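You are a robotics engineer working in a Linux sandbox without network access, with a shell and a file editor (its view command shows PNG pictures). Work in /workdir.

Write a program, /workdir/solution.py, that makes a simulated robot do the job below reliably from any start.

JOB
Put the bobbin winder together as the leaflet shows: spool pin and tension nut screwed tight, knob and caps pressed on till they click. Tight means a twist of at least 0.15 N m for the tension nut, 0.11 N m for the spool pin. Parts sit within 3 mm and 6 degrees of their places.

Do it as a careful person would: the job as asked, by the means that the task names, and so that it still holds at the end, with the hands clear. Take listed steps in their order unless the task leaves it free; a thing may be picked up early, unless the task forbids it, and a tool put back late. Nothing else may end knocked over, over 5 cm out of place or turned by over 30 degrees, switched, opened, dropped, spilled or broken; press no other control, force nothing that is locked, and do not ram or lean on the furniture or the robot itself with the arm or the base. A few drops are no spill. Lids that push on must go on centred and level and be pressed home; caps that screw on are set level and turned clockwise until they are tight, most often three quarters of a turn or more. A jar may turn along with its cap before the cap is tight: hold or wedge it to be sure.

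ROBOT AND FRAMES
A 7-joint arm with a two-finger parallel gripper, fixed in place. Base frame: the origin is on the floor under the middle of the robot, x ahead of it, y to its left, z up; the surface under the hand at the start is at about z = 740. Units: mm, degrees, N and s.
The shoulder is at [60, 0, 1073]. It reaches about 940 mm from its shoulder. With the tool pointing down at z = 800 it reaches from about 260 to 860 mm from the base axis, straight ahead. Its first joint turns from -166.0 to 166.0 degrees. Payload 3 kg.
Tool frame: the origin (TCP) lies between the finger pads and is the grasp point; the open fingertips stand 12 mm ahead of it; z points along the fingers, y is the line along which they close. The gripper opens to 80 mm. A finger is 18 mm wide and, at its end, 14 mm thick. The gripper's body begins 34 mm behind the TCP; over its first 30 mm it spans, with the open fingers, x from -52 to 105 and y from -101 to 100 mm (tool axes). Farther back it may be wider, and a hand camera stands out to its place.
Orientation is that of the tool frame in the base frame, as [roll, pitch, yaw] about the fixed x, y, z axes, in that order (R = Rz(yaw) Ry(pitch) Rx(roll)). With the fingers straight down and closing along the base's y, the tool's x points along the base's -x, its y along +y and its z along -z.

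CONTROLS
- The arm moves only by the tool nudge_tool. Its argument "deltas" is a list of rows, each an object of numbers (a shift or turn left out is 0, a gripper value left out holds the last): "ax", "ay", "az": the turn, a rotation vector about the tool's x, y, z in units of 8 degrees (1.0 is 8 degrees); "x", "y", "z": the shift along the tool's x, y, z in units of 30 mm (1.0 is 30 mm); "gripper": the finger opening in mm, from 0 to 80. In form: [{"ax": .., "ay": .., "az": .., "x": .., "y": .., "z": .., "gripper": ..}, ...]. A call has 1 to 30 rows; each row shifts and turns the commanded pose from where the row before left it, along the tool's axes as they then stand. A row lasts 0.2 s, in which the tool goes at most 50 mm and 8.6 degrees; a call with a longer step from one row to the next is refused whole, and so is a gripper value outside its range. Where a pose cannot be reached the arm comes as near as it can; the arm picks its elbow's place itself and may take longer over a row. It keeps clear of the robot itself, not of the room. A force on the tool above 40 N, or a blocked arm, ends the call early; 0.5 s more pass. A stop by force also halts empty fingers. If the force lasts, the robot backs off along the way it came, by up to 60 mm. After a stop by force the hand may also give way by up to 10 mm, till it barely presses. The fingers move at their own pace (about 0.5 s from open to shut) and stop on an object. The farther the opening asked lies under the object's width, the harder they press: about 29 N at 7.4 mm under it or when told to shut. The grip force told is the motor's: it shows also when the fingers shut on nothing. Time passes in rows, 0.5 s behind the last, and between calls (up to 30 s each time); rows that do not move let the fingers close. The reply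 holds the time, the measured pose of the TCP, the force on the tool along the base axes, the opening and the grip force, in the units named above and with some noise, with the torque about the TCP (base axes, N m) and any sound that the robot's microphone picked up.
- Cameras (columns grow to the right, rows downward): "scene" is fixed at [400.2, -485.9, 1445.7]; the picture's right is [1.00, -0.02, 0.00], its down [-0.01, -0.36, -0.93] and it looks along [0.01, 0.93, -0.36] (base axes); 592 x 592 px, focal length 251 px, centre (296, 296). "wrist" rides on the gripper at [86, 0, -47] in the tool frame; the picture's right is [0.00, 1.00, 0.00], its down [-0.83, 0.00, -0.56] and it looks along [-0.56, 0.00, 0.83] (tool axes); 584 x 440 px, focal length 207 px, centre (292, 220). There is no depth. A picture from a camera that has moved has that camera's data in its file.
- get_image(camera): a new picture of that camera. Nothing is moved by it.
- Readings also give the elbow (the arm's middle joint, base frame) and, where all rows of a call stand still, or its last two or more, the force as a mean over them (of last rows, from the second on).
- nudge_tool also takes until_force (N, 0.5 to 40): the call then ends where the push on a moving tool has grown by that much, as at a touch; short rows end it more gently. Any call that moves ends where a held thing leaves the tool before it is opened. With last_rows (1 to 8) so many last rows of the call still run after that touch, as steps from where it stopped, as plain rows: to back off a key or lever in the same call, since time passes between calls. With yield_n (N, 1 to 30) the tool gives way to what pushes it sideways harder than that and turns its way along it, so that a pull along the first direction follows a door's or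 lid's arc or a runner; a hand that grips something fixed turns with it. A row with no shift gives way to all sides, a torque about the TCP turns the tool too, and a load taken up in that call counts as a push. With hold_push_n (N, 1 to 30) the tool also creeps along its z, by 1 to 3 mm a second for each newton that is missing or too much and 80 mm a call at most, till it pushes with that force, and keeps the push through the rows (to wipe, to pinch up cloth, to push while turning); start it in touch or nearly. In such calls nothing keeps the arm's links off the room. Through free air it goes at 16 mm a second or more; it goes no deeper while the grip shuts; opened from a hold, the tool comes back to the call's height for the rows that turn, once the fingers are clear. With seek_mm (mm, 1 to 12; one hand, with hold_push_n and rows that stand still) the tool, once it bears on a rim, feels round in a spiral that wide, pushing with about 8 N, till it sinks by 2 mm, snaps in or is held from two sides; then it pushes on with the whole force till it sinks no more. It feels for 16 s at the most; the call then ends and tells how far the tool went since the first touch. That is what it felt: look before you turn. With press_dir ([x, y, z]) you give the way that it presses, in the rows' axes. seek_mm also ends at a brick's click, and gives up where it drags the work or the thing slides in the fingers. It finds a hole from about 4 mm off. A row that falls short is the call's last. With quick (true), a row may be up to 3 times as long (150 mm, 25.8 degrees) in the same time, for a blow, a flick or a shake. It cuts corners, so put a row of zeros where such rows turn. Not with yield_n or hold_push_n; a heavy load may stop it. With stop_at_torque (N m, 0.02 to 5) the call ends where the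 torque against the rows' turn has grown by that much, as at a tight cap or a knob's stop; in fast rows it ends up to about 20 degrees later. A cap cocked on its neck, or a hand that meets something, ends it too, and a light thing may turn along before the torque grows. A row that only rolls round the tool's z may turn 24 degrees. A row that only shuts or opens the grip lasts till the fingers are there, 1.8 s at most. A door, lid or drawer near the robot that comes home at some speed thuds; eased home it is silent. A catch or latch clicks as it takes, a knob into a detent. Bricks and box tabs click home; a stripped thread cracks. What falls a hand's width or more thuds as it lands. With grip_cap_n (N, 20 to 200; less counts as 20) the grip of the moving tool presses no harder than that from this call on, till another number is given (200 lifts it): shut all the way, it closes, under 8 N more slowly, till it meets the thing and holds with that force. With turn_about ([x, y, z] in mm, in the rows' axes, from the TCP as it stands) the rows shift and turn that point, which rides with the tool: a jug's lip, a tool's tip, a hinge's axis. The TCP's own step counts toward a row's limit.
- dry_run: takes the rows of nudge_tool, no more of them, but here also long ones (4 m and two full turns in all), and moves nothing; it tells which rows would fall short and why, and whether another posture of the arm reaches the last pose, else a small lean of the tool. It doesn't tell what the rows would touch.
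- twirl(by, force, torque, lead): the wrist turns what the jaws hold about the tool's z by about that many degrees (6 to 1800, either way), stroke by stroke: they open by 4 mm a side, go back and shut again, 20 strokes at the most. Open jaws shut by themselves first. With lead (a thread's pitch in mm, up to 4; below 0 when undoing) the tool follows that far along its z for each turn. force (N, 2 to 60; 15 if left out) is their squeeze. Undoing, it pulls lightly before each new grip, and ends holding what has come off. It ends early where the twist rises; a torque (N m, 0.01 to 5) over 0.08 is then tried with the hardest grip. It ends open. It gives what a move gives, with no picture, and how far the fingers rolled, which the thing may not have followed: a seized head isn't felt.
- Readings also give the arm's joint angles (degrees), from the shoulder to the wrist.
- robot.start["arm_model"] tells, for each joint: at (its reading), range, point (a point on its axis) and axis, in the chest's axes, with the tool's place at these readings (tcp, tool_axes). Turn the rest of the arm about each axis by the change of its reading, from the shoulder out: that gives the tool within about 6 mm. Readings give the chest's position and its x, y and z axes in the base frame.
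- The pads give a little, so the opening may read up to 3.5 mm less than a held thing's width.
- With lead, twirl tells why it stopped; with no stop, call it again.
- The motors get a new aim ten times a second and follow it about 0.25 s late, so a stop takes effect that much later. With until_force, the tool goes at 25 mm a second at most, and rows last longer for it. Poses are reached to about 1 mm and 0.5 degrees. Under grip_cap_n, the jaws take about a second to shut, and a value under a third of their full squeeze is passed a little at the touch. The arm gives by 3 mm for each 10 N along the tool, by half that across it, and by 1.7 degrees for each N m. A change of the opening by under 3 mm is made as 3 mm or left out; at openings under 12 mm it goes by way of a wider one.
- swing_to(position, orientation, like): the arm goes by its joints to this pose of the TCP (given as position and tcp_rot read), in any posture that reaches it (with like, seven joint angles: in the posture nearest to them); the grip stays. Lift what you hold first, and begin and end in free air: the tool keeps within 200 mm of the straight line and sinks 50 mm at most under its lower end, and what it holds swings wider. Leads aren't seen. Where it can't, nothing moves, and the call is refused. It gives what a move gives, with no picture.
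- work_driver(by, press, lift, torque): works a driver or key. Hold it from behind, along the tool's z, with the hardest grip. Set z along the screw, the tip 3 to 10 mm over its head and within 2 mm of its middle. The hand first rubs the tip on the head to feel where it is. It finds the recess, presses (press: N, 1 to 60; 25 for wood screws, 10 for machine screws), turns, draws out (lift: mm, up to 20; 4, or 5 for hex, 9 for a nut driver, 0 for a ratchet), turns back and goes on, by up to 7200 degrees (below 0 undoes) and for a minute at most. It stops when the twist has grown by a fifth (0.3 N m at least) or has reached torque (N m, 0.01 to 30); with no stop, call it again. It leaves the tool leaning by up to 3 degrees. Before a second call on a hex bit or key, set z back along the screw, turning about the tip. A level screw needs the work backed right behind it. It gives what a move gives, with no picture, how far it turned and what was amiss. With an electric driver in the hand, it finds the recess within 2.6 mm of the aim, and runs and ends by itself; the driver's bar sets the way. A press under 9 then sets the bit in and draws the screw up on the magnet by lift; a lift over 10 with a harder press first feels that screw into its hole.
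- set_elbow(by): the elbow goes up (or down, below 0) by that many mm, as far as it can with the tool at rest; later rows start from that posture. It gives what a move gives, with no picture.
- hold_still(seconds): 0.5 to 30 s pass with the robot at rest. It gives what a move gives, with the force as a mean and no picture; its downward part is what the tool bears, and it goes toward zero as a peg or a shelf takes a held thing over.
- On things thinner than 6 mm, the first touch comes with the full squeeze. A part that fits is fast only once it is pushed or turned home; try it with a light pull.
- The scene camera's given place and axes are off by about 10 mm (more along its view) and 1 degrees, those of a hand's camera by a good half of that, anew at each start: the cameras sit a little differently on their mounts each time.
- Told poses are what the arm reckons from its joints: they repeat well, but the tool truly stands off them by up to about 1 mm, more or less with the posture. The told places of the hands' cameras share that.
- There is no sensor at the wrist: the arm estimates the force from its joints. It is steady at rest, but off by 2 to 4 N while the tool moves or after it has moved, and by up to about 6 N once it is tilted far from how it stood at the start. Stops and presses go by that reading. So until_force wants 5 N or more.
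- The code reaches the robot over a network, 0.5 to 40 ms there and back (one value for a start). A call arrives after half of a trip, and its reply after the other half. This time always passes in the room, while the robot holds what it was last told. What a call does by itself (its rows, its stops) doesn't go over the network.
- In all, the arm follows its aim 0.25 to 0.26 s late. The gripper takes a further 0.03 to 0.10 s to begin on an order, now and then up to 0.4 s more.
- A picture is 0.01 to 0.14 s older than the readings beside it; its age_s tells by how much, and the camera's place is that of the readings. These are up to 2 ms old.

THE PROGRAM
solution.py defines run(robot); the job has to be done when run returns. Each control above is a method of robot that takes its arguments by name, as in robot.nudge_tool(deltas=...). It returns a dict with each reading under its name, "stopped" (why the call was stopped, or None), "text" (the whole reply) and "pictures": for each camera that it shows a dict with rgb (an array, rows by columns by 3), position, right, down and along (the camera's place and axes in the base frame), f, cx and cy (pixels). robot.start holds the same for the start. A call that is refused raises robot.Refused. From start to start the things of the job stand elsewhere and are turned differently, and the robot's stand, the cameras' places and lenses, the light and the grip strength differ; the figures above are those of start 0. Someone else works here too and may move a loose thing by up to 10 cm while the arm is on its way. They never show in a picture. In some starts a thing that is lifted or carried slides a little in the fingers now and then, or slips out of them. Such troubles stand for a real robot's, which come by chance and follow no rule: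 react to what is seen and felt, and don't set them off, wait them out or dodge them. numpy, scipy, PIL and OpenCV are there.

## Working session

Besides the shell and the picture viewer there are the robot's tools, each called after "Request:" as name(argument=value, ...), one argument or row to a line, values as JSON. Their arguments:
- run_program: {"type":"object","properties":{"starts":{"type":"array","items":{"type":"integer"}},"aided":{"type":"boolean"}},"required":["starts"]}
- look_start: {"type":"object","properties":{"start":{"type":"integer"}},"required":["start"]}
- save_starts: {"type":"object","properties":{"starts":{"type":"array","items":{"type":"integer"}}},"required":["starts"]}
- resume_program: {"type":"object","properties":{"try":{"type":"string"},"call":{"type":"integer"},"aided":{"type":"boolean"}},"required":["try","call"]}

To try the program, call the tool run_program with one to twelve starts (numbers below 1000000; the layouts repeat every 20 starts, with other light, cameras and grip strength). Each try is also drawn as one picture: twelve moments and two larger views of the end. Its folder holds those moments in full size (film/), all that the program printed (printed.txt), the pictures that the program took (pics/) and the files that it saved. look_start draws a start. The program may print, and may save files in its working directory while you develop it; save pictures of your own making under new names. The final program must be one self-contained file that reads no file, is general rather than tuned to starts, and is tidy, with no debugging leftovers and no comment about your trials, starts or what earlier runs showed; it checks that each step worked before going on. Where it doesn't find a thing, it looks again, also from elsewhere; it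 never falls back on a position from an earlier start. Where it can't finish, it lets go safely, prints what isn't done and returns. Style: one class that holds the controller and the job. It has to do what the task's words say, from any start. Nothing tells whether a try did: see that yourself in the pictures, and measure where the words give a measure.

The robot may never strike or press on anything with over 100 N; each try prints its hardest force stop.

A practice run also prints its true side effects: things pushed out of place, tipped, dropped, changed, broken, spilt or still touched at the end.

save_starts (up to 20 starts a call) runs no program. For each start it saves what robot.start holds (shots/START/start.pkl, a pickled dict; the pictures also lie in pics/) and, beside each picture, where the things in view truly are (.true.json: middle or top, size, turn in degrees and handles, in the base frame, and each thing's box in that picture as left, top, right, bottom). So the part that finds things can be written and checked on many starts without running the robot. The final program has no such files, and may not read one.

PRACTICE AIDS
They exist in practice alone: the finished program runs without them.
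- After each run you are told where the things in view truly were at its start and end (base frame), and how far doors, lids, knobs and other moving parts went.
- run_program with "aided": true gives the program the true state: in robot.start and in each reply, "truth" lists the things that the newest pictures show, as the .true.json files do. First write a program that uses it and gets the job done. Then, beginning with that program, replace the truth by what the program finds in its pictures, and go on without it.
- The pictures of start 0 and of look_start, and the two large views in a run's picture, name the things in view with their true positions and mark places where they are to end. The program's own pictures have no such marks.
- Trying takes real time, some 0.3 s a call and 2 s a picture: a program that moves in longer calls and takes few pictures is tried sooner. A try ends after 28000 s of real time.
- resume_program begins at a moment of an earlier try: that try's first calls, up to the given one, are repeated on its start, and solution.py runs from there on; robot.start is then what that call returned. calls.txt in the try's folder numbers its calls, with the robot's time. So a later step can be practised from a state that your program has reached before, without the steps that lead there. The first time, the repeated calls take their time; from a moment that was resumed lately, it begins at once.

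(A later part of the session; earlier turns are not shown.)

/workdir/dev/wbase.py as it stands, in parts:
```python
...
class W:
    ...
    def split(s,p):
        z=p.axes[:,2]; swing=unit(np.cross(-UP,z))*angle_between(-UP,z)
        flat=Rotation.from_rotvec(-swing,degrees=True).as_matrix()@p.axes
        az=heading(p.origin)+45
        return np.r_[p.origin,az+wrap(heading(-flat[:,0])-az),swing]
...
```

Request:
run_program(
  starts=[723,1985,2746,4409,6830,15273,28458,47119,70031,93355,210977,777708],
  aided=false,
)

```text
start 723: the program ran to its end; ended at 1565 s after 858 calls; force stops 0; side effects: none; picture: runs/051_start723/film.png
truly, at the start (base frame, mm): drive wheel middle [509.0, 375.0, 761.0], turned -45.0 degrees; winder spindle middle [346.0, 295.0, 768.0], turned 95.0 degrees; steel bobbin middle [209.0, 385.0, 745.0], turned -31.0 degrees; tension disc middle [361.0, 552.0, 760.0], turned -45.0 degrees; tension disc middle [400.0, 513.0, 760.0], turned -45.0 degrees; tension spring middle [227.0, 558.0, 755.0], turned -168.0 degrees; spool felt middle [442.0, 469.0, 760.0], turned -45.0 degrees; orange spool middle [151.0, 584.0, 770.0], turned -34.0 degrees; hub cap middle [409.0, 193.0, 751.0], turned 75.0 degrees; crank knob middle [428.0, 336.0, 764.0], turned 135.0 degrees; tension nut middle [289.0, 644.0, 755.0], turned -139.0 degrees; spool pin middle [154.0, 521.0, 756.0], turned -172.0 degrees; spool cap middle [57.0, 555.0, 747.0], turned -46.0 degrees; green bobbin middle [-34.0, 649.0, 745.0], turned 135.0 degrees; blue bobbin middle [-78.0, 693.0, 745.0], turned 135.0 degrees; yellow bobbin middle [11.0, 694.0, 745.0], turned 135.0 degrees
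truly, at the end (base frame, mm): drive wheel middle [357.0, 408.0, 785.0], turned -44.0 degrees; winder spindle middle [316.0, 448.0, 792.0], turned 157.0 degrees; steel bobbin middle [317.0, 448.0, 803.0], turned 90.0 degrees; tension disc middle [269.0, 461.0, 797.0], turned 6.0 degrees; tension spring middle [268.0, 461.0, 806.0], turned 150.0 degrees; spool felt middle [271.0, 521.0, 787.0], turned 4.0 degrees; orange spool middle [272.0, 521.0, 812.0], turned -50.0 degrees; hub cap middle [357.0, 408.0, 804.0], turned 134.0 degrees; crank knob middle [381.0, 385.0, 801.0], turned 160.0 degrees; tension nut middle [268.0, 460.0, 821.0], turned -61.0 degrees; spool cap middle [272.0, 520.0, 842.0], turned -86.0 degrees; winder base middle [314.0, 450.0, 789.0], turned -45.0 degrees; work board middle [403.0, 538.0, 749.0], turned -45.0 degrees; winder leaflet middle [491.0, 625.0, 881.0], turned -45.0 degrees; yellow bobbin middle [11.0, 694.0, 745.0], turned 135.0 degrees; green bobbin middle [-34.0, 649.0, 745.0], turned 135.0 degrees
tension disc: the tension disc has slipped in the fingers
tension nut: the tension nut is not where it was
The bobbin winder is assembled.

start 1985: the program ran to its end; ended at 1410 s after 791 calls; force stops 0; side effects: none; picture: runs/051_start1985/film.png
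truly, at the start (base frame, mm): drive wheel middle [615.0, 410.0, 761.0], turned -45.0 degrees; winder spindle middle [401.0, 384.0, 768.0], turned 71.0 degrees; steel bobbin middle [482.0, 289.0, 753.0], turned 30.0 degrees; tension disc middle [467.0, 587.0, 760.0], turned -45.0 degrees; tension disc middle [506.0, 548.0, 760.0], turned -45.0 degrees; tension spring middle [404.0, 654.0, 755.0], turned -51.0 degrees; spool felt middle [548.0, 504.0, 760.0], turned -45.0 degrees; orange spool middle [299.0, 629.0, 770.0], turned 39.0 degrees; hub cap middle [437.0, 322.0, 755.0], turned -41.0 degrees; crank knob middle [285.0, 575.0, 757.0], turned 16.0 degrees; tension nut middle [234.0, 545.0, 755.0], turned 168.0 degrees; spool pin middle [361.0, 658.0, 786.0], turned 135.0 degrees; spool cap middle [317.0, 713.0, 755.0], turned -45.0 degrees; folded green t-shirt middle [746.0, 209.0, 771.0], turned -44.0 degrees; winder base middle [421.0, 484.0, 789.0], turned -45.0 degrees; folded grey t-shirt middle [750.0, 219.0, 750.0], turned -46.0 degrees
truly, at the end (base frame, mm): drive wheel middle [463.0, 443.0, 785.0], turned -43.0 degrees; winder spindle middle [423.0, 483.0, 792.0], turned 157.0 degrees; steel bobbin middle [423.0, 483.0, 803.0], turned 125.0 degrees; tension disc middle [376.0, 496.0, 797.0], turned 49.0 degrees; spool felt middle [379.0, 556.0, 787.0], turned 34.0 degrees; orange spool middle [379.0, 557.0, 812.0], turned 33.0 degrees; hub cap middle [464.0, 443.0, 806.0], turned -27.0 degrees; crank knob middle [488.0, 420.0, 801.0], turned -73.0 degrees; tension nut middle [376.0, 496.0, 821.0], turned 167.0 degrees; spool cap middle [379.0, 556.0, 843.0], turned -111.0 degrees; winder base middle [421.0, 485.0, 789.0], turned -45.0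 degrees; work board middle [510.0, 573.0, 749.0], turned -45.0 degrees; winder leaflet middle [597.0, 661.0, 881.0], turned -45.0 degrees; yellow bobbin middle [117.0, 729.0, 745.0], turned 135.0 degrees; green bobbin middle [72.0, 684.0, 745.0], turned 135.0 degrees
The bobbin winder is assembled.

start 2746: the program ran to its end; ended at 2175 s after 1263 calls; force stops 2, the hardest at 42 N; side effects: none; picture: runs/051_start2746/film.png
truly, at the start (base frame, mm): drive wheel middle [438.0, 375.0, 761.0], turned -45.0 degrees; winder spindle middle [290.0, 279.0, 768.0], turned -99.0 degrees; steel bobbin middle [207.0, 318.0, 745.0], turned 16.0 degrees; tension disc middle [290.0, 552.0, 760.0], turned -45.0 degrees; tension disc middle [329.0, 513.0, 760.0], turned -45.0 degrees; tension spring middle [216.0, 619.0, 755.0], turned -36.0 degrees; spool felt middle [371.0, 469.0, 760.0], turned -45.0 degrees; orange spool middle [180.0, 667.0, 770.0], turned 57.0 degrees; hub cap middle [389.0, 290.0, 755.0], turned 135.0 degrees; crank knob middle [188.0, 385.0, 757.0], turned -140.0 degrees; tension nut middle [118.0, 459.0, 755.0], turned 52.0 degrees; spool pin middle [70.0, 494.0, 756.0], turned -138.0 degrees; spool cap middle [127.0, 651.0, 755.0], turned 104.0 degrees; winder base middle [244.0, 449.0, 789.0], turned -45.0 degrees; winder leaflet middle [420.0, 625.0, 881.0], turned -45.0 degrees; work board middle [332.0, 537.0, 749.0], turned -45.0 degrees
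truly, at the end (base frame, mm): drive wheel middle [287.0, 408.0, 785.0], turned -46.0 degrees; winder spindle middle [246.0, 448.0, 792.0], turned -57.0 degrees; steel bobbin middle [246.0, 448.0, 803.0], turned 130.0 degrees; tension disc middle [198.0, 460.0, 797.0], turned -132.0 degrees; tension spring middle [199.0, 460.0, 806.0], turned 12.0 degrees; spool felt middle [202.0, 520.0, 787.0], turned -144.0 degrees; orange spool middle [202.0, 520.0, 812.0], turned 114.0 degrees; hub cap middle [288.0, 408.0, 804.0], turned -105.0 degrees; crank knob middle [311.0, 383.0, 801.0], turned -30.0 degrees; tension nut middle [199.0, 460.0, 821.0], turned 115.0 degrees; spool cap middle [202.0, 520.0, 842.0], turned 135.0 degrees; winder base middle [245.0, 450.0, 789.0], turned -45.0 degrees; work board middle [334.0, 539.0, 749.0], turned -45.0 degrees; winder leaflet middle [421.0, 626.0, 881.0], turned -45.0 degrees; yellow bobbin middle [-60.0, 694.0, 745.0], turned 135.0 degrees
tension disc: the tension disc has slipped in the fingers
tension disc: the tension disc has slipped in the fingers
tension disc: the tension disc is not where it was
tension disc: the tension disc is not where it was
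tension disc: the tension disc is not where it was
tension disc: the tension disc is not where it was
spool felt: the spool felt has slipped in the fingers
The bobbin winder is assembled.

start 4409: the program ran to its end; ended at 1621 s after 918 calls; force stops 0; side effects: none; picture: runs/051_start4409/film.png
truly, at the start (base frame, mm): drive wheel middle [651.0, 304.0, 761.0], turned -45.0 degrees; winder spindle middle [466.0, 248.0, 768.0], turned 64.0 degrees; steel bobbin middle [565.0, 119.0, 745.0], turned -7.0 degrees; tension disc middle [502.0, 481.0, 760.0], turned -45.0 degrees; tension disc middle [541.0, 442.0, 760.0], turned -45.0 degrees; tension spring middle [334.0, 445.0, 755.0], turned 126.0 degrees; spool felt middle [585.0, 399.0, 760.0], turned -45.0 degrees; orange spool middle [356.0, 594.0, 770.0], turned -131.0 degrees; hub cap middle [601.0, 219.0, 755.0], turned 135.0 degrees; crank knob middle [492.0, 214.0, 757.0], turned -109.0 degrees; tension nut middle [357.0, 528.0, 755.0], turned 75.0 degrees; spool pin middle [449.0, 505.0, 756.0], turned 145.0 degrees; spool cap middle [243.0, 503.0, 755.0], turned -52.0 degrees; winder base middle [456.0, 378.0, 789.0], turned -45.0 degrees; work board middle [544.0, 467.0, 749.0], turned -45.0 degrees; winder leaflet middle [632.0, 554.0, 881.0], turned -45.0 degrees
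truly, at the end (base frame, mm): drive wheel middle [499.0, 335.0, 785.0], turned -45.0 degrees; winder spindle middle [458.0, 375.0, 792.0], turned 151.0 degrees; steel bobbin middle [458.0, 375.0, 803.0], turned 176.0 degrees; tension disc middle [410.0, 387.0, 797.0], turned 37.0 degrees; tension disc middle [409.0, 386.0, 794.0], turned 57.0 degrees; spool felt middle [411.0, 447.0, 787.0], turned 15.0 degrees; orange spool middle [411.0, 447.0, 812.0], turned -110.0 degrees; hub cap middle [499.0, 335.0, 804.0], turned -114.0 degrees; crank knob middle [523.0, 311.0, 801.0], turned -30.0 degrees; tension nut middle [409.0, 387.0, 821.0], turned 13.0 degrees; spool cap middle [411.0, 447.0, 842.0], turned -70.0 degrees; winder base middle [455.0, 377.0, 789.0], turned -44.0 degrees; work board middle [545.0, 467.0, 749.0], turned -45.0 degrees; winder leaflet middle [633.0, 554.0, 881.0], turned -45.0 degrees; yellow bobbin middle [152.0, 623.0, 745.0], turned 135.0 degrees; green bobbin middle [107.0, 578.0, 745.0], turned 135.0 degrees
tension spring: something is in the way of the tension spring
The bobbin winder is assembled.

start 6830: the program ran to its end; ended at 605 s after 409 calls; force stops 6, the hardest at 44 N; side effects: none; picture: runs/051_start6830/film.png
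truly, at the start (base frame, mm): drive wheel middle [544.0, 339.0, 761.0], turned -45.0 degrees; winder spindle middle [417.0, 255.0, 768.0], turned -45.0 degrees; steel bobbin middle [385.0, 202.0, 745.0], turned -17.0 degrees; tension disc middle [396.0, 516.0, 760.0], turned -45.0 degrees; tension disc middle [435.0, 477.0, 760.0], turned -45.0 degrees; tension spring middle [350.0, 562.0, 755.0], turned -45.0 degrees; spool felt middle [477.0, 434.0, 760.0], turned -45.0 degrees; orange spool middle [120.0, 499.0, 770.0], turned 98.0 degrees; hub cap middle [318.0, 277.0, 747.0], turned 108.0 degrees; crank knob middle [463.0, 301.0, 764.0], turned 135.0 degrees; tension nut middle [241.0, 402.0, 755.0], turned -63.0 degrees; spool pin middle [192.0, 504.0, 756.0], turned -140.0 degrees; spool cap middle [172.0, 579.0, 755.0], turned -94.0 degrees; folded green t-shirt middle [675.0, 138.0, 771.0], turned -44.0 degrees; winder base middle [350.0, 414.0, 789.0], turned -45.0 degrees; folded grey t-shirt middle [679.0, 148.0, 750.0], turned -46.0 degrees
truly, at the end (base frame, mm): drive wheel middle [348.0, 441.0, 788.0], turned -164.0 degrees; winder spindle middle [404.0, 453.0, 799.0], turned -114.0 degrees; steel bobbin middle [403.0, 454.0, 811.0], turned -48.0 degrees; tension disc middle [440.0, 487.0, 804.0], turned -81.0 degrees; tension disc middle [439.0, 487.0, 808.0], turned -113.0 degrees; tension spring middle [353.0, 543.0, 755.0], turned -45.0 degrees; spool felt middle [495.0, 432.0, 759.0], turned -51.0 degrees; orange spool middle [123.0, 479.0, 770.0], turned 98.0 degrees; hub cap middle [347.0, 440.0, 807.0], turned 36.0 degrees; crank knob middle [315.0, 431.0, 801.0], turned 42.0 degrees; spool pin middle [191.0, 489.0, 756.0], turned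 144.0 degrees; spool cap middle [175.0, 560.0, 755.0], turned -94.0 degrees; winder base middle [407.0, 454.0, 796.0], turned -167.0 degrees; work board middle [441.0, 484.0, 749.0], turned -45.0 degrees; winder leaflet middle [578.0, 616.0, 881.0], turned -43.0 degrees; green spool middle [135.0, 747.0, 762.0], turned 135.0 degrees
drive wheel: the drive wheel has slipped in the fingers
tension disc: the tension disc has slipped in the fingers
tension disc: the arm fell short of its aim (stopped in row 4: the force on the tool passed its limit at 40 N (the readings are from after the stop); the commanded pose is now the measured one)
tension disc: the arm fell short of its aim (stopped in row 9: the force on the tool passed its limit at 43 N (the readings are from after the stop); the commanded pose is now the measured one)
tension disc: the arm fell short of its aim (stopped in row 9: the force on the tool passed its limit at 44 N (the readings are from after the stop); the commanded pose is now the measured one)
tension disc: the arm fell short of its aim (stopped in row 9: the force on the tool passed its limit at 43 N (the readings are from after the stop); the commanded pose is now the measured one)
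tension disc: the arm fell short of its aim (out of reach)
tension disc: the arm fell short of its aim (stopped in row 4: the force on the tool passed its limit at 40 N (the readings are from after the stop); the commanded pose is now the measured one)
tension disc: the arm fell short of its aim (out of reach)
Stopped: no way was found to fit the tension disc. Not done: tension disc, tension spring, tension nut, spool pin, spool felt, spool, spool cap.

start 15273: the program ran to its end; ended at 1907 s after 1107 calls; force stops 0; side effects: none; picture: runs/051_start15273/film.png
truly, at the start (base frame, mm): drive wheel middle [509.0, 304.0, 761.0], turned -45.0 degrees; winder spindle middle [353.0, 218.0, 768.0], turned 132.0 degrees; steel bobbin middle [279.0, 238.0, 745.0], turned -142.0 degrees; tension disc middle [361.0, 481.0, 760.0], turned -45.0 degrees; tension disc middle [400.0, 442.0, 760.0], turned -45.0 degrees; tension spring middle [270.0, 584.0, 755.0], turned -166.0 degrees; spool felt middle [442.0, 398.0, 760.0], turned -45.0 degrees; orange spool middle [127.0, 452.0, 770.0], turned -1.0 degrees; hub cap middle [494.0, 185.0, 747.0], turned -52.0 degrees; crank knob middle [313.0, 266.0, 757.0], turned 6.0 degrees; tension nut middle [190.0, 480.0, 755.0], turned -1.0 degrees; spool pin middle [294.0, 526.0, 756.0], turned 53.0 degrees; spool cap middle [255.0, 281.0, 753.0], turned -9.0 degrees; folded green t-shirt middle [640.0, 103.0, 771.0], turned -44.0 degrees; folded grey t-shirt middle [644.0, 113.0, 750.0], turned -46.0 degrees; winder base middle [315.0, 378.0, 789.0], turned -45.0 degrees
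truly, at the end (base frame, mm): drive wheel middle [358.0, 337.0, 785.0], turned -45.0 degrees; winder spindle middle [318.0, 378.0, 792.0], turned 176.0 degrees; steel bobbin middle [318.0, 377.0, 803.0], turned -58.0 degrees; tension disc middle [270.0, 389.0, 797.0], turned 11.0 degrees; tension spring middle [270.0, 389.0, 806.0], turned 114.0 degrees; spool felt middle [273.0, 450.0, 787.0], turned 40.0 degrees; orange spool middle [272.0, 450.0, 812.0], turned -21.0 degrees; hub cap middle [358.0, 337.0, 804.0], turned -76.0 degrees; crank knob middle [382.0, 313.0, 801.0], turned 10.0 degrees; tension nut middle [270.0, 389.0, 821.0], turned 87.0 degrees; spool cap middle [273.0, 450.0, 842.0], turned 4.0 degrees; winder base middle [316.0, 379.0, 789.0], turned -45.0 degrees; work board middle [404.0, 467.0, 749.0], turned -45.0 degrees; winder leaflet middle [492.0, 555.0, 881.0], turned -45.0 degrees; yellow bobbin middle [11.0, 623.0, 745.0], turned 135.0 degrees; green bobbin middle [-34.0, 578.0, 745.0], turned 135.0 degrees
tension spring: the fingers have missed the tension spring
tension nut: the tension nut has slipped in the fingers
tension nut: the tension nut has slipped in the fingers
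The bobbin winder is assembled.

start 28458: the program ran to its end; ended at 1541 s after 854 calls; force stops 0; side effects: none; picture: runs/051_start28458/film.png
truly, at the start (base frame, mm): drive wheel middle [580.0, 375.0, 761.0], turned -45.0 degrees; winder spindle middle [453.0, 290.0, 768.0], turned -45.0 degrees; steel bobbin middle [324.0, 337.0, 745.0], turned 64.0 degrees; tension disc middle [431.0, 552.0, 760.0], turned -45.0 degrees; tension disc middle [470.0, 513.0, 760.0], turned -45.0 degrees; spool felt middle [513.0, 469.0, 760.0], turned -45.0 degrees; orange spool middle [156.0, 469.0, 755.0], turned 130.0 degrees; hub cap middle [395.0, 277.0, 751.0], turned -149.0 degrees; crank knob middle [318.0, 400.0, 757.0], turned -99.0 degrees; tension nut middle [276.0, 566.0, 755.0], turned 135.0 degrees; spool pin middle [325.0, 622.0, 786.0], turned 135.0 degrees; spool cap middle [252.0, 670.0, 753.0], turned -31.0 degrees
truly, at the end (base frame, mm): drive wheel middle [428.0, 407.0, 785.0], turned -46.0 degrees; winder spindle middle [388.0, 448.0, 792.0], turned -8.0 degrees; steel bobbin middle [388.0, 447.0, 803.0], turned 175.0 degrees; tension disc middle [340.0, 460.0, 797.0], turned 49.0 degrees; tension disc middle [340.0, 460.0, 794.0], turned 59.0 degrees; tension spring middle [340.0, 460.0, 806.0], turned -61.0 degrees; spool felt middle [344.0, 520.0, 787.0], turned 28.0 degrees; orange spool middle [343.0, 520.0, 812.0], turned -88.0 degrees; hub cap middle [429.0, 407.0, 804.0], turned -84.0 degrees; crank knob middle [452.0, 383.0, 801.0], turned 5.0 degrees; tension nut middle [340.0, 460.0, 821.0], turned 141.0 degrees; spool cap middle [343.0, 520.0, 842.0], turned -60.0 degrees; winder base middle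 [386.0, 449.0, 789.0], turned -45.0 degrees; work board middle [475.0, 537.0, 749.0], turned -45.0 degrees; winder leaflet middle [562.0, 625.0, 881.0], turned -45.0 degrees; yellow bobbin middle [81.0, 694.0, 745.0], turned 135.0 degrees
hub cap: the hub cap is not where it was
The bobbin winder is assembled.

start 47119: the program ran to its end; ended at 1710 s after 974 calls; force stops 0; side effects: none; picture: runs/051_start47119/film.png
truly, at the start (base frame, mm): drive wheel middle [686.0, 339.0, 761.0], turned -45.0 degrees; winder spindle middle [551.0, 231.0, 768.0], turned -44.0 degrees; steel bobbin middle [599.0, 151.0, 745.0], turned 80.0 degrees; tension disc middle [537.0, 516.0, 760.0], turned -45.0 degrees; tension disc middle [576.0, 477.0, 760.0], turned -45.0 degrees; tension spring middle [490.0, 525.0, 755.0], turned -63.0 degrees; spool felt middle [619.0, 434.0, 760.0], turned -45.0 degrees; orange spool middle [436.0, 295.0, 762.0], turned 165.0 degrees; hub cap middle [636.0, 255.0, 755.0], turned 135.0 degrees; crank knob middle [605.0, 301.0, 764.0], turned 135.0 degrees; tension nut middle [455.0, 613.0, 755.0], turned 115.0 degrees; spool pin middle [340.0, 488.0, 756.0], turned 36.0 degrees; spool cap middle [393.0, 649.0, 755.0], turned 161.0 degrees; winder base middle [491.0, 414.0, 789.0], turned -45.0 degrees
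truly, at the end (base frame, mm): drive wheel middle [534.0, 372.0, 785.0], turned -44.0 degrees; winder spindle middle [493.0, 412.0, 792.0], turned 32.0 degrees; steel bobbin middle [493.0, 412.0, 803.0], turned -103.0 degrees; tension disc middle [445.0, 424.0, 794.0], turned 58.0 degrees; tension disc middle [445.0, 424.0, 797.0], turned 40.0 degrees; tension spring middle [446.0, 424.0, 806.0], turned -24.0 degrees; spool felt middle [447.0, 484.0, 787.0], turned 18.0 degrees; orange spool middle [448.0, 484.0, 812.0], turned 179.0 degrees; hub cap middle [534.0, 372.0, 804.0], turned -103.0 degrees; crank knob middle [559.0, 349.0, 801.0], turned -176.0 degrees; tension nut middle [445.0, 424.0, 821.0], turned 108.0 degrees; spool cap middle [448.0, 484.0, 842.0], turned -101.0 degrees; winder base middle [491.0, 414.0, 789.0], turned -44.0 degrees; work board middle [581.0, 502.0, 749.0], turned -45.0 degrees; winder leaflet middle [668.0, 590.0, 881.0], turned -45.0 degrees; yellow bobbin middle [187.0, 658.0, 745.0], turned 135.0 degrees
crank knob: the crank knob has slipped in the fingers
tension nut: the tension nut has slipped in the fingers
tension nut: the tension nut is not where it was
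The bobbin winder is assembled.

start 70031: the program ran to its end; ended at 1536 s after 849 calls; force stops 0; side effects: none; picture: runs/051_start70031/film.png
truly, at the start (base frame, mm): drive wheel middle [544.0, 410.0, 761.0], turned -45.0 degrees; winder spindle middle [417.0, 325.0, 768.0], turned -45.0 degrees; steel bobbin middle [454.0, 284.0, 753.0], turned -45.0 degrees; tension disc middle [396.0, 587.0, 760.0], turned -45.0 degrees; tension disc middle [435.0, 548.0, 760.0], turned -45.0 degrees; tension spring middle [326.0, 674.0, 755.0], turned 56.0 degrees; spool felt middle [477.0, 504.0, 760.0], turned -45.0 degrees; orange spool middle [288.0, 706.0, 770.0], turned -162.0 degrees; hub cap middle [568.0, 329.0, 747.0], turned 145.0 degrees; crank knob middle [365.0, 613.0, 757.0], turned 145.0 degrees; tension nut middle [269.0, 598.0, 755.0], turned -47.0 degrees; spool pin middle [195.0, 559.0, 756.0], turned 140.0 degrees; spool cap middle [307.0, 371.0, 753.0], turned -119.0 degrees; winder base middle [350.0, 484.0, 789.0], turned -45.0 degrees; green bobbin middle [1.0, 684.0, 745.0], turned 135.0 degrees
truly, at the end (base frame, mm): drive wheel middle [393.0, 443.0, 785.0], turned -44.0 degrees; winder spindle middle [353.0, 483.0, 792.0], turned 16.0 degrees; steel bobbin middle [352.0, 483.0, 803.0], turned 132.0 degrees; tension disc middle [305.0, 494.0, 794.0], turned 50.0 degrees; tension disc middle [304.0, 495.0, 797.0], turned 50.0 degrees; spool felt middle [307.0, 555.0, 787.0], turned 42.0 degrees; orange spool middle [307.0, 555.0, 812.0], turned -80.0 degrees; hub cap middle [393.0, 443.0, 804.0], turned 117.0 degrees; crank knob middle [418.0, 419.0, 801.0], turned -57.0 degrees; tension nut middle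 [304.0, 495.0, 821.0], turned -104.0 degrees; spool cap middle [307.0, 555.0, 842.0], turned -26.0 degrees; winder base middle [350.0, 485.0, 789.0], turned -44.0 degrees; work board middle [440.0, 573.0, 749.0], turned -45.0 degrees; winder leaflet middle [527.0, 661.0, 881.0], turned -45.0 degrees; yellow bobbin middle [46.0, 729.0, 745.0], turned 135.0 degrees
drive wheel: the drive wheel is not where it was
The bobbin winder is assembled.

start 93355: the program ran to its end; ended at 1545 s after 870 calls; force stops 2, the hardest at 43 N; side effects: none; picture: runs/051_start93355/film.png
truly, at the start (base frame, mm): drive wheel middle [615.0, 339.0, 761.0], turned -45.0 degrees; winder spindle middle [488.0, 255.0, 768.0], turned -45.0 degrees; steel bobbin middle [467.0, 194.0, 745.0], turned 94.0 degrees; tension disc middle [467.0, 516.0, 760.0], turned -45.0 degrees; tension disc middle [506.0, 477.0, 760.0], turned -45.0 degrees; tension spring middle [425.0, 525.0, 755.0], turned -118.0 degrees; spool felt middle [548.0, 434.0, 760.0], turned -45.0 degrees; orange spool middle [395.0, 303.0, 770.0], turned 103.0 degrees; hub cap middle [526.0, 147.0, 747.0], turned -5.0 degrees; crank knob middle [534.0, 301.0, 764.0], turned 135.0 degrees; tension nut middle [295.0, 517.0, 755.0], turned 56.0 degrees; spool pin middle [385.0, 619.0, 756.0], turned 173.0 degrees; spool cap middle [283.0, 648.0, 747.0], turned -28.0 degrees; winder base middle [421.0, 414.0, 789.0], turned -45.0 degrees; green bobbin middle [72.0, 614.0, 745.0], turned 135.0 degrees; yellow bobbin middle [117.0, 658.0, 745.0], turned 135.0 degrees
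truly, at the end (base frame, mm): drive wheel middle [463.0, 372.0, 785.0], turned -44.0 degrees; winder spindle middle [421.0, 412.0, 792.0], turned 167.0 degrees; steel bobbin middle [422.0, 412.0, 803.0], turned -147.0 degrees; tension disc middle [374.0, 423.0, 797.0], turned 16.0 degrees; tension spring middle [374.0, 423.0, 806.0], turned -67.0 degrees; spool felt middle [376.0, 484.0, 787.0], turned 31.0 degrees; orange spool middle [377.0, 484.0, 812.0], turned 133.0 degrees; hub cap middle [463.0, 372.0, 806.0], turned -30.0 degrees; crank knob middle [487.0, 349.0, 801.0], turned 136.0 degrees; tension nut middle [374.0, 424.0, 821.0], turned -40.0 degrees; spool cap middle [376.0, 484.0, 842.0], turned -80.0 degrees; winder base middle [420.0, 414.0, 789.0], turned -44.0 degrees; work board middle [510.0, 503.0, 749.0], turned -45.0 degrees; winder leaflet middle [597.0, 590.0, 881.0], turned -45.0 degrees; yellow bobbin middle [117.0, 658.0, 745.0], turned 135.0 degrees; green bobbin middle [72.0, 614.0, 745.0], turned 135.0 degrees
winder spindle: the crank does not point along the plate
The bobbin winder is assembled.

start 210977: the program ran to its end; ended at 1526 s after 852 calls; force stops 0; side effects: none; picture: runs/051_start210977/film.png
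truly, at the start (base frame, mm): drive wheel middle [615.0, 269.0, 761.0], turned -45.0 degrees; winder spindle middle [465.0, 181.0, 768.0], turned 149.0 degrees; steel bobbin middle [480.0, 122.0, 750.0], turned 152.0 degrees; tension disc middle [467.0, 445.0, 760.0], turned -45.0 degrees; tension disc middle [506.0, 407.0, 760.0], turned -45.0 degrees; tension spring middle [422.0, 518.0, 755.0], turned 5.0 degrees; spool felt middle [548.0, 363.0, 760.0], turned -45.0 degrees; orange spool middle [156.0, 450.0, 762.0], turned -84.0 degrees; hub cap middle [321.0, 282.0, 751.0], turned 118.0 degrees; crank knob middle [435.0, 211.0, 757.0], turned -50.0 degrees; tension nut middle [272.0, 369.0, 755.0], turned -37.0 degrees; spool pin middle [353.0, 500.0, 756.0], turned 85.0 degrees; spool cap middle [295.0, 517.0, 755.0], turned 115.0 degrees; winder base middle [421.0, 343.0, 789.0], turned -45.0 degrees; folded green t-shirt middle [746.0, 67.0, 771.0], turned -44.0 degrees; work board middle [509.0, 431.0, 749.0], turned -45.0 degrees
truly, at the end (base frame, mm): drive wheel middle [462.0, 296.0, 785.0], turned -43.0 degrees; winder spindle middle [420.0, 334.0, 792.0], turned 37.0 degrees; steel bobbin middle [420.0, 335.0, 803.0], turned -99.0 degrees; tension disc middle [373.0, 345.0, 797.0], turned 43.0 degrees; tension disc middle [372.0, 345.0, 794.0], turned 60.0 degrees; tension spring middle [372.0, 344.0, 806.0], turned 49.0 degrees; spool felt middle [373.0, 405.0, 787.0], turned 35.0 degrees; orange spool middle [374.0, 405.0, 812.0], turned -115.0 degrees; hub cap middle [462.0, 296.0, 805.0], turned 115.0 degrees; crank knob middle [487.0, 272.0, 801.0], turned -56.0 degrees; tension nut middle [372.0, 345.0, 821.0], turned 24.0 degrees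; spool cap middle [373.0, 405.0, 842.0], turned 122.0 degrees; winder base middle [418.0, 336.0, 789.0], turned -42.0 degrees; work board middle [507.0, 428.0, 749.0], turned -44.0 degrees; winder leaflet middle [594.0, 516.0, 881.0], turned -45.0 degrees; yellow bobbin middle [117.0, 588.0, 745.0], turned 135.0 degrees
The bobbin winder is assembled.

start 777708: the program ran to its end; ended at 1484 s after 835 calls; force stops 0; side effects: none; picture: runs/051_start777708/film.png
truly, at the start (base frame, mm): drive wheel middle [509.0, 445.0, 761.0], turned -45.0 degrees; winder spindle middle [369.0, 345.0, 768.0], turned -79.0 degrees; steel bobbin middle [296.0, 396.0, 753.0], turned -52.0 degrees; tension disc middle [361.0, 622.0, 760.0], turned -45.0 degrees; tension disc middle [400.0, 583.0, 760.0], turned -45.0 degrees; tension spring middle [252.0, 708.0, 755.0], turned -57.0 degrees; spool felt middle [442.0, 540.0, 760.0], turned -45.0 degrees; orange spool middle [241.0, 750.0, 770.0], turned -129.0 degrees; hub cap middle [260.0, 436.0, 755.0], turned 80.0 degrees; crank knob middle [428.0, 407.0, 764.0], turned 135.0 degrees; tension nut middle [221.0, 651.0, 755.0], turned 11.0 degrees; spool pin middle [159.0, 566.0, 756.0], turned 96.0 degrees; spool cap middle [149.0, 709.0, 752.0], turned -155.0 degrees; winder base middle [315.0, 520.0, 789.0], turned -45.0 degrees; green bobbin middle [-34.0, 720.0, 745.0], turned 135.0 degrees; yellow bobbin middle [11.0, 764.0, 745.0], turned 135.0 degrees
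truly, at the end (base frame, mm): drive wheel middle [357.0, 473.0, 785.0], turned -45.0 degrees; winder spindle middle [316.0, 513.0, 792.0], turned -33.0 degrees; steel bobbin middle [315.0, 513.0, 803.0], turned 44.0 degrees; tension disc middle [268.0, 524.0, 797.0], turned 1.0 degrees; spool felt middle [270.0, 585.0, 787.0], turned -11.0 degrees; orange spool middle [270.0, 584.0, 812.0], turned -72.0 degrees; hub cap middle [357.0, 473.0, 804.0], turned 120.0 degrees; crank knob middle [381.0, 449.0, 801.0], turned 170.0 degrees; tension nut middle [267.0, 524.0, 821.0], turned 24.0 degrees; spool cap middle [269.0, 584.0, 842.0], turned -174.0 degrees; winder base middle [314.0, 515.0, 789.0], turned -43.0 degrees; work board middle [403.0, 604.0, 749.0], turned -44.0 degrees; winder leaflet middle [489.0, 692.0, 881.0], turned -44.0 degrees
spool cap: the spool cap is not where it was
The bobbin winder is assembled.
```

View /workdir/runs/051_start6830/film.png

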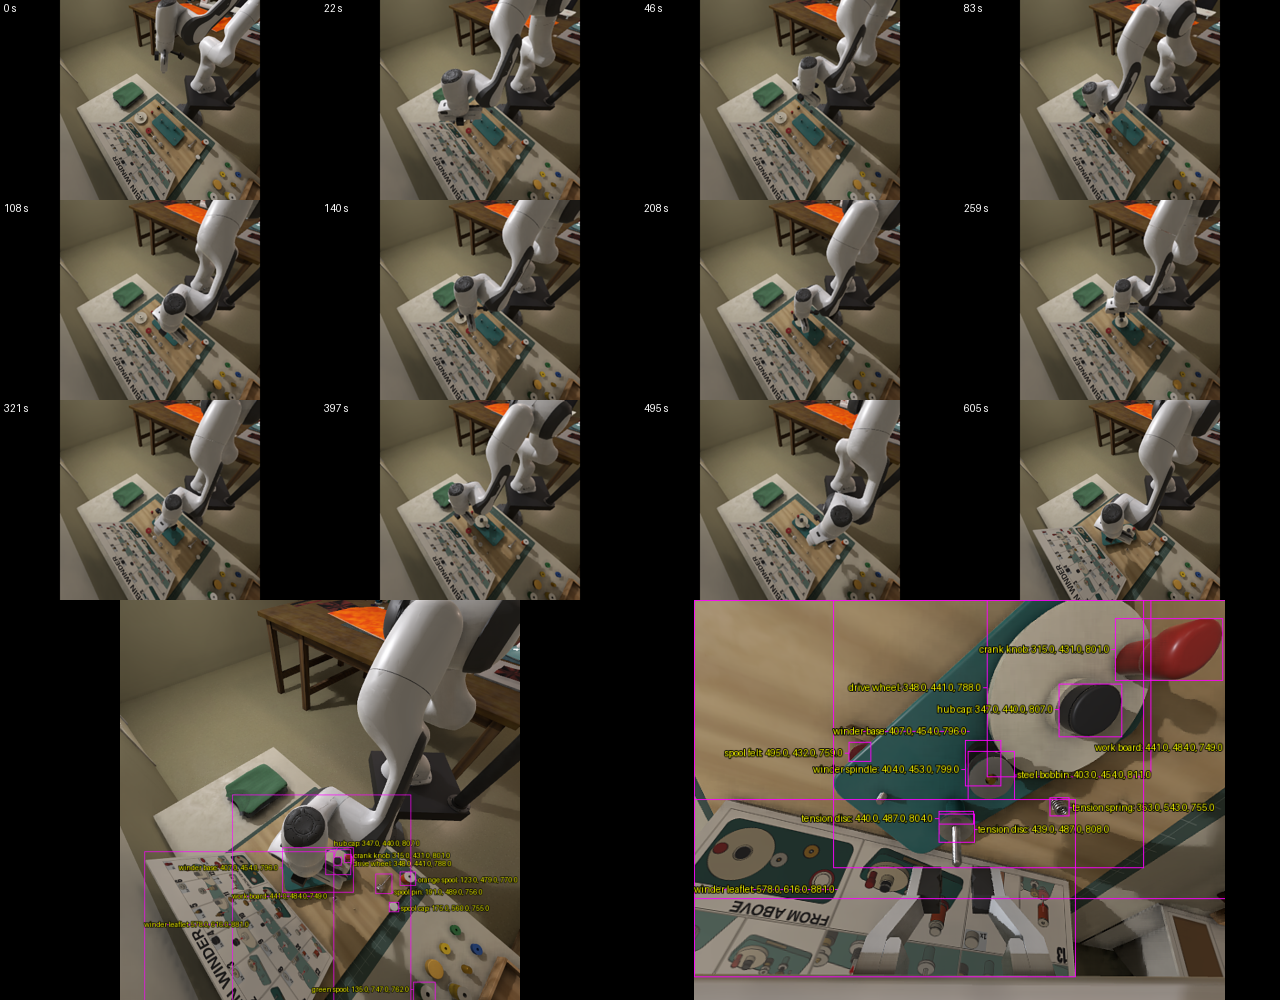

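```bash
cd /workdir; ls runs/051_start6830/film; tail -95 runs/051_start6830/calls.txt | awk '{printf "%s %s %s | ", $1,$2,substr($4,1,5)}'; echo; ls runs/051_start6830/pics | tail -24 | tr '\n' ' '
```

```text
00_0s.png
01_22s.png
02_46s.png
03_83s.png
04_108s.png
05_140s.png
06_208s.png
07_259s.png
08_321s.png
09_397s.png
10_495s.png
11_605s.png
315 455.4 nudge | 316 456.8 nudge | 317 456.8 dry_r | 318 460.7 nudge | 319 460.7 get_i | 320 460.8 dry_r | 321 463.3 nudge | 322 464.6 nudge | 323 464.6 get_i | 324 465.8 dry_r | 325 467.0 nudge | 326 468.1 nudge | 327 470.6 nudge | 328 471.8 nudge | 329 472.9 nudge | 330 474.0 nudge | 331 475.1 nudge | 332 476.6 nudge | 333 479.9 nudge | 334 481.6 nudge | 335 483.0 nudge | 336 485.1 nudge | 337 486.7 nudge | 338 487.9 nudge | 339 489.4 nudge | 340 489.5 dry_r | 341 489.6 dry_r | 342 490.7 nudge | 343 494.6 nudge | 344 494.6 get_i | 345 497.2 nudge | 346 497.2 get_i | 347 500.0 nudge | 348 501.1 nudge | 349 502.3 nudge | 350 503.4 nudge | 351 504.5 nudge | 352 511.1 nudge | 353 514.7 nudge | 354 516.2 nudge | 355 517.3 nudge | 356 518.5 nudge | 357 519.8 nudge | 358 519.8 dry_r | 359 519.9 get_i | 360 519.9 dry_r | 361 522.5 nudge | 362 522.5 get_i | 363 523.6 dry_r | 364 524.7 nudge | 365 528.6 nudge | 366 529.8 nudge | 367 529.8 get_i | 368 529.9 dry_r | 369 532.4 nudge | 370 533.5 nudge | 371 533.5 get_i | 372 535.3 dry_r | 373 536.9 nudge | 374 538.1 nudge | 375 540.6 nudge | 376 541.7 nudge | 377 543.2 nudge | 378 546.3 nudge | 379 548.0 nudge | 380 549.7 nudge | 381 550.9 nudge | 382 552.4 nudge | 383 552.5 dry_r | 384 552.6 dry_r | 385 553.7 nudge | 386 556.2 nudge | 387 556.2 get_i | 388 558.8 nudge | 389 558.8 get_i | 390 561.7 nudge | 391 565.7 nudge | 392 567.1 nudge | 393 569.6 nudge | 394 570.9 nudge | 395 573.2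 nudge | 396 575.4 nudge | 397 577.5 nudge | 398 580.1 nudge | 399 582.4 nudge | 400 583.9 swing | 401 587.9 nudge | 402 589.2 nudge | 403 591.8 nudge | 404 594.1 nudge | 405 595.6 swing | 406 599.6 nudge | 407 601.2 nudge | 408 603.5 nudge | 409 604.7 nudge | 
340_wrist.json 340_wrist.png 343_wrist.json 343_wrist.png 358_wrist.json 358_wrist.png 362_wrist.json 362_wrist.png 385_wrist.json 385_wrist.png 387_wrist.json 387_wrist.png 400_wrist.json 400_wrist.png 404_wrist.json 404_wrist.png 409_wrist.json 409_wrist.png 413_wrist.json 413_wrist.png 430_wrist.json 430_wrist.png 432_wrist.json 432_wrist.png 
```

```bash
cd /workdir; diff old/final_033.py old/final_035.py; sed -n 120,215p runs/051_start1985/calls.txt | awk '{printf "%s %s %s | ", $1,$2,substr($4,1,3)}'; cat > solution.py <<'EOF'
import numpy as np
def run(robot):
    def show(tag,o):
        print(tag,o['position'],'F',o['contact_force'],'w',o['width'],'heard',o.get('heard'),'stop',(o['stopped'] or '')[:90])
    def truth():
        o=robot.get_image(camera='wrist')
        print([(t['name'],t['centre'],t['tilt']) for t in o.get('truth') or [] if t['name'] in('tension disc','winder base')])
    o=robot.start; show('start',o); truth()
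    o=robot.nudge_tool(deltas=[{'x':0.}]*4); show('wait',o)
    o=robot.nudge_tool(deltas=[{'gripper':o['width']+11},{'x':0.}]); show('open',o)
    o=robot.nudge_tool(deltas=[{'z':-35/3/30}]*3); show('off',o)
    o=robot.nudge_tool(deltas=[{'gripper':80.},{'x':0.}]); truth()
EOF
```

```text
1681c1681,1682
<         """Presses a part with the shut fingertips, each time harder and for a moment, till it clicks and is down."""
---
>         """Presses a part with the shut fingertips till it clicks and is down. The arm gives like a spring,
>         so each stroke aims deeper than the last to press harder."""
1684,1685c1685,1686
<         for force in (30, 36, 42, 48):
<             self.nudge(self.rows([raised(tool, -4 - force * ARM_GIVE)], 1.5) + [STILL] * 4)
---
>         for depth in (14, 17, 19, 21, 24, 28):
>             self.nudge(self.rows([raised(self.tool, -depth)], 1.5) + [STILL] * 4)
1686a1688
>             self.nudge(self.rows([raised(self.tool, depth)], 5))
120 178.2 nud | 121 179.3 nud | 122 180.4 nud | 123 181.7 nud | 124 181.7 dry | 125 181.7 get | 126 181.8 dry | 127 184.3 nud | 128 184.3 get | 129 184.8 dry | 130 186.1 nud | 131 187.2 nud | 132 189.8 nud | 133 190.9 nud | 134 192.0 nud | 135 193.1 nud | 136 194.2 nud | 137 197.3 nud | 138 200.6 nud | 139 201.7 nud | 140 202.8 nud | 141 204.2 nud | 142 205.5 nud | 143 205.5 dry | 144 208.0 nud | 145 208.0 get | 146 208.0 dry | 147 210.6 nud | 148 210.6 get | 149 212.6 dry | 150 213.7 nud | 151 216.2 nud | 152 217.3 nud | 153 220.2 nud | 154 222.2 nud | 155 223.3 nud | 156 224.6 nud | 157 224.7 dry | 158 224.7 dry | 159 226.3 nud | 160 228.8 nud | 161 230.1 nud | 162 230.1 get | 163 231.2 nud | 164 233.8 nud | 165 234.9 nud | 166 234.9 get | 167 237.3 nud | 168 238.4 nud | 169 239.5 nud | 170 240.6 nud | 171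 241.7 nud | 172 246.8 nud | 173 248.3 nud | 174 249.4 nud | 175 250.7 nud | 176 250.8 dry | 177 253.3 nud | 178 253.3 get | 179 253.3 dry | 180 255.8 nud | 181 255.8 get | 182 256.6 dry | 183 260.6 nud | 184 261.7 nud | 185 261.7 get | 186 261.7 dry | 187 262.9 nud | 188 265.4 nud | 189 266.5 nud | 190 266.5 get | 191 267.9 dry | 192 269.0 nud | 193 270.1 nud | 194 272.6 nud | 195 273.7 nud | 196 275.2 nud | 197 277.1 nud | 198 278.3 nud | 199 279.8 nud | 200 279.9 dry | 201 279.9 dry | 202 281.4 nud | 203 285.3 nud | 204 286.4 nud | 205 286.4 get | 206 287.6 nud | 207 290.1 nud | 208 291.2 set | 209 292.3 nud | 210 292.3 get | 211 294.6 nud | 212 298.9 nud | 213 300.0 nud | 214 301.4 nud | 215 302.5 nud | 
```

Request:
resume_program(
  try="051_start6830",
  call=391,
  aided=true,
)

```text
start 6830: the program ran to its end; ended at 571 s after 6 calls; force stops 0; side effects: none; picture: runs/052_start6830/film.png
truly, at the start (base frame, mm): drive wheel middle [544.0, 339.0, 761.0], turned -45.0 degrees; winder spindle middle [417.0, 255.0, 768.0], turned -45.0 degrees; steel bobbin middle [385.0, 202.0, 745.0], turned -17.0 degrees; tension disc middle [396.0, 516.0, 760.0], turned -45.0 degrees; tension disc middle [435.0, 477.0, 760.0], turned -45.0 degrees; tension spring middle [350.0, 562.0, 755.0], turned -45.0 degrees; spool felt middle [477.0, 434.0, 760.0], turned -45.0 degrees; orange spool middle [120.0, 499.0, 770.0], turned 98.0 degrees; hub cap middle [318.0, 277.0, 747.0], turned 108.0 degrees; crank knob middle [463.0, 301.0, 764.0], turned 135.0 degrees; tension nut middle [241.0, 402.0, 755.0], turned -63.0 degrees; spool pin middle [192.0, 504.0, 756.0], turned -140.0 degrees; spool cap middle [172.0, 579.0, 755.0], turned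 -94.0 degrees; folded green t-shirt middle [675.0, 138.0, 771.0], turned -44.0 degrees; winder base middle [350.0, 414.0, 789.0], turned -45.0 degrees; folded grey t-shirt middle [679.0, 148.0, 750.0], turned -46.0 degrees
truly, at the end (base frame, mm): drive wheel middle [392.0, 372.0, 785.0], turned -44.0 degrees; winder spindle middle [352.0, 412.0, 792.0], turned 16.0 degrees; steel bobbin middle [352.0, 412.0, 803.0], turned 75.0 degrees; tension disc middle [304.0, 425.0, 794.0], turned 42.0 degrees; tension disc middle [304.0, 424.0, 797.0], turned 9.0 degrees; tension spring middle [350.0, 562.0, 755.0], turned -45.0 degrees; spool felt middle [477.0, 434.0, 760.0], turned -45.0 degrees; orange spool middle [119.0, 499.0, 770.0], turned 98.0 degrees; hub cap middle [392.0, 371.0, 804.0], turned 159.0 degrees; crank knob middle [417.0, 348.0, 801.0], turned 163.0 degrees; tension nut middle [241.0, 402.0, 755.0], turned -63.0 degrees; spool pin middle [191.0, 505.0, 756.0], turned 168.0 degrees; spool cap middle [172.0, 579.0, 755.0], turned -94.0 degrees; winder base middle [350.0, 414.0, 789.0], turned -45.0 degrees; work board middle [438.0, 502.0, 749.0], turned -45.0 degrees; winder leaflet middle [526.0, 590.0, 881.0], turned -45.0 degrees
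start [303.4, 425.1, 832.3] F [1.8, -0.3, -1.0] w 5.4 heard None stop stopped in row 17: the force on the tool changed by as much as was asked; the commanded po
[('tension disc', [304.0, 425.0, 794.0], 0), ('tension disc', [304.0, 424.0, 797.0], 0), ('winder base', [350.0, 414.0, 789.0], 0)]
wait [303.4, 425.1, 832.3] F [2.1, -0.1, -2.0] w 5.4 heard None stop 
open [303.4, 425.1, 832.3] F [2.2, 0.2, -1.9] w 16.2 heard None stop 
off [303.3, 424.6, 866.7] F [0.6, -1.1, -1.4] w 16.2 heard None stop 
[('tension disc', [304.0, 425.0, 794.0], 0), ('tension disc', [304.0, 424.0, 797.0], 0), ('winder base', [350.0, 414.0, 789.0], 0)]
```

```bash
cd /workdir; cp old/final_049.py solution.py
```

```text
(no output)
```

```bash
cd /workdir; python3 - <<'EOF'
import sys
for s in (1985,93355,210977):
    L=[l.split() for l in open(f'runs/051_start{s}/calls.txt')]
    t=[float(l[1]) for l in L]; d=[0]+[round(b-a,1) for a,b in zip(t,t[1:])]
    print(s,[(L[i][0],d[i:i+13]) for i in range(len(L)-3) if d[i] in(3.3,3.4) and d[i+1] in(1.1,1.2) and d[i+2] in(1.1,1.2) and all(L[j][3]=='nudge_tool' for j in range(i,i+5)) and d[i+3] in(3.7,3.8,1.4,1.3,1.5)])
EOF
sed -n 215,262p runs/051_start1985/calls.txt | awk '{printf "%s %s %s | ", $1,$2,substr($4,1,3)}'
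```

```text
1985 [('138', [3.3, 1.1, 1.1, 1.4, 1.3, 0.0, 2.5, 0.0, 0.0, 2.6, 0.0, 2.0, 1.1]), ('283', [3.3, 1.1, 1.1, 3.7, 1.3, 1.1, 1.3, 1.4, 0.0, 3.9, 0.0, 0.0, 2.6]), ('763', [3.3, 1.1, 1.1, 3.8, 1.3, 1.1, 1.3, 1.3, 0.0, 2.5, 0.0, 0.1, 2.5])]
93355 [('126', [3.3, 1.1, 1.1, 3.7, 1.4, 1.1, 3.9, 1.3, 1.1, 4.3, 1.6, 1.1, 3.8]), ('334', [3.3, 1.2, 1.1, 3.7, 1.3, 1.1, 1.3, 1.4, 0.0, 3.9, 0.0, 0.1, 2.5]), ('844', [3.3, 1.2, 1.1, 1.3, 1.3, 0.0, 2.5, 0.0, 0.1, 2.5, 0.0, 1.3, 2.5])]
210977 [('145', [3.4, 1.1, 1.2, 1.3, 1.3, 0.0, 2.6, 0.0, 0.0, 2.6, 0.0, 1.9, 1.3]), ('337', [3.4, 1.1, 1.1, 3.7, 1.4, 1.1, 1.3, 1.4, 0.0, 4.0, 0.0, 0.1, 2.5]), ('827', [3.4, 1.1, 1.1, 1.4, 1.3, 0.0, 2.5, 0.0, 0.1, 2.5, 0.1, 1.1, 2.5])]
215 302.5 nud | 216 303.8 nud | 217 303.8 dry | 218 306.3 nud | 219 306.3 get | 220 306.4 dry | 221 308.9 nud | 222 308.9 get | 223 309.4 dry | 224 310.6 nud | 225 314.5 nud | 226 315.8 nud | 227 315.8 get | 228 315.8 dry | 229 318.4 nud | 230 319.5 nud | 231 319.5 get | 232 320.7 dry | 233 321.8 nud | 234 324.3 nud | 235 325.4 nud | 236 325.4 get | 237 328.3 dry | 238 329.6 nud | 239 330.8 nud | 240 334.9 nud | 241 336.0 nud | 242 337.1 nud | 243 338.2 nud | 244 340.3 nud | 245 342.9 nud | 246 344.0 nud | 247 345.3 nud | 248 345.4 dry | 249 345.4 dry | 250 347.0 nud | 251 351.1 nud | 252 352.2 nud | 253 352.2 get | 254 353.4 nud | 255 355.9 nud | 256 356.9 set | 257 358.1 nud | 258 358.1 get | 259 360.5 nud | 260 361.6 nud | 261 362.7 nud | 262 364.9 nud | 
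```

```bash
cd /workdir; cat > solution.py <<'EOF'
import numpy as np
def run(robot):
    def show(tag,o):
        print(tag,'z %.2f'%o['position'][2],'F',o['contact_force'],'w',o['width'],'heard',o.get('heard'),'stop',(o['stopped'] or '')[:40])
    def truth():
        o=robot.get_image(camera='wrist')
        print('   ',[(t['name'],t['centre'],t['foot_top_z'],t['tilt']) for t in o.get('truth') or [] if t['name'] in('hub cap','drive wheel')])
    def dz(d,pace,still=2,**k):
        n=int(abs(d)/pace)+1
        return robot.nudge_tool(deltas=[{'z':-d/n/30}]*n+[{'x':0.0}]*still,**k)
    o=robot.start; show('start',o); truth()
    o=dz(14,5); show('back',o); truth()
    o=robot.nudge_tool(deltas=[{'gripper':36.},{'x':0.}]); truth()
    z0=o['position'][2]
    o=dz(-16.5,3); show('down',o)
    o=robot.nudge_tool(deltas=[{'gripper':0.},{'x':0.},{'x':0.}]); show('grip',o)
    for i in range(4):
        o=dz(1.3,0.7,4); show('pull',o); truth()
    o=dz(-5.2,1); o=robot.nudge_tool(deltas=[{'gripper':36.},{'x':0.}]); o=dz(16.5,4); truth()
    o=robot.nudge_tool(deltas=[{'gripper':0.},{'x':0.},{'x':0.}])
    for d in(17,19):
        o=dz(-d,1.5,8); show('press',o); truth(); o=dz(d,5); truth()
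EOF
```

```text
(no output)
```

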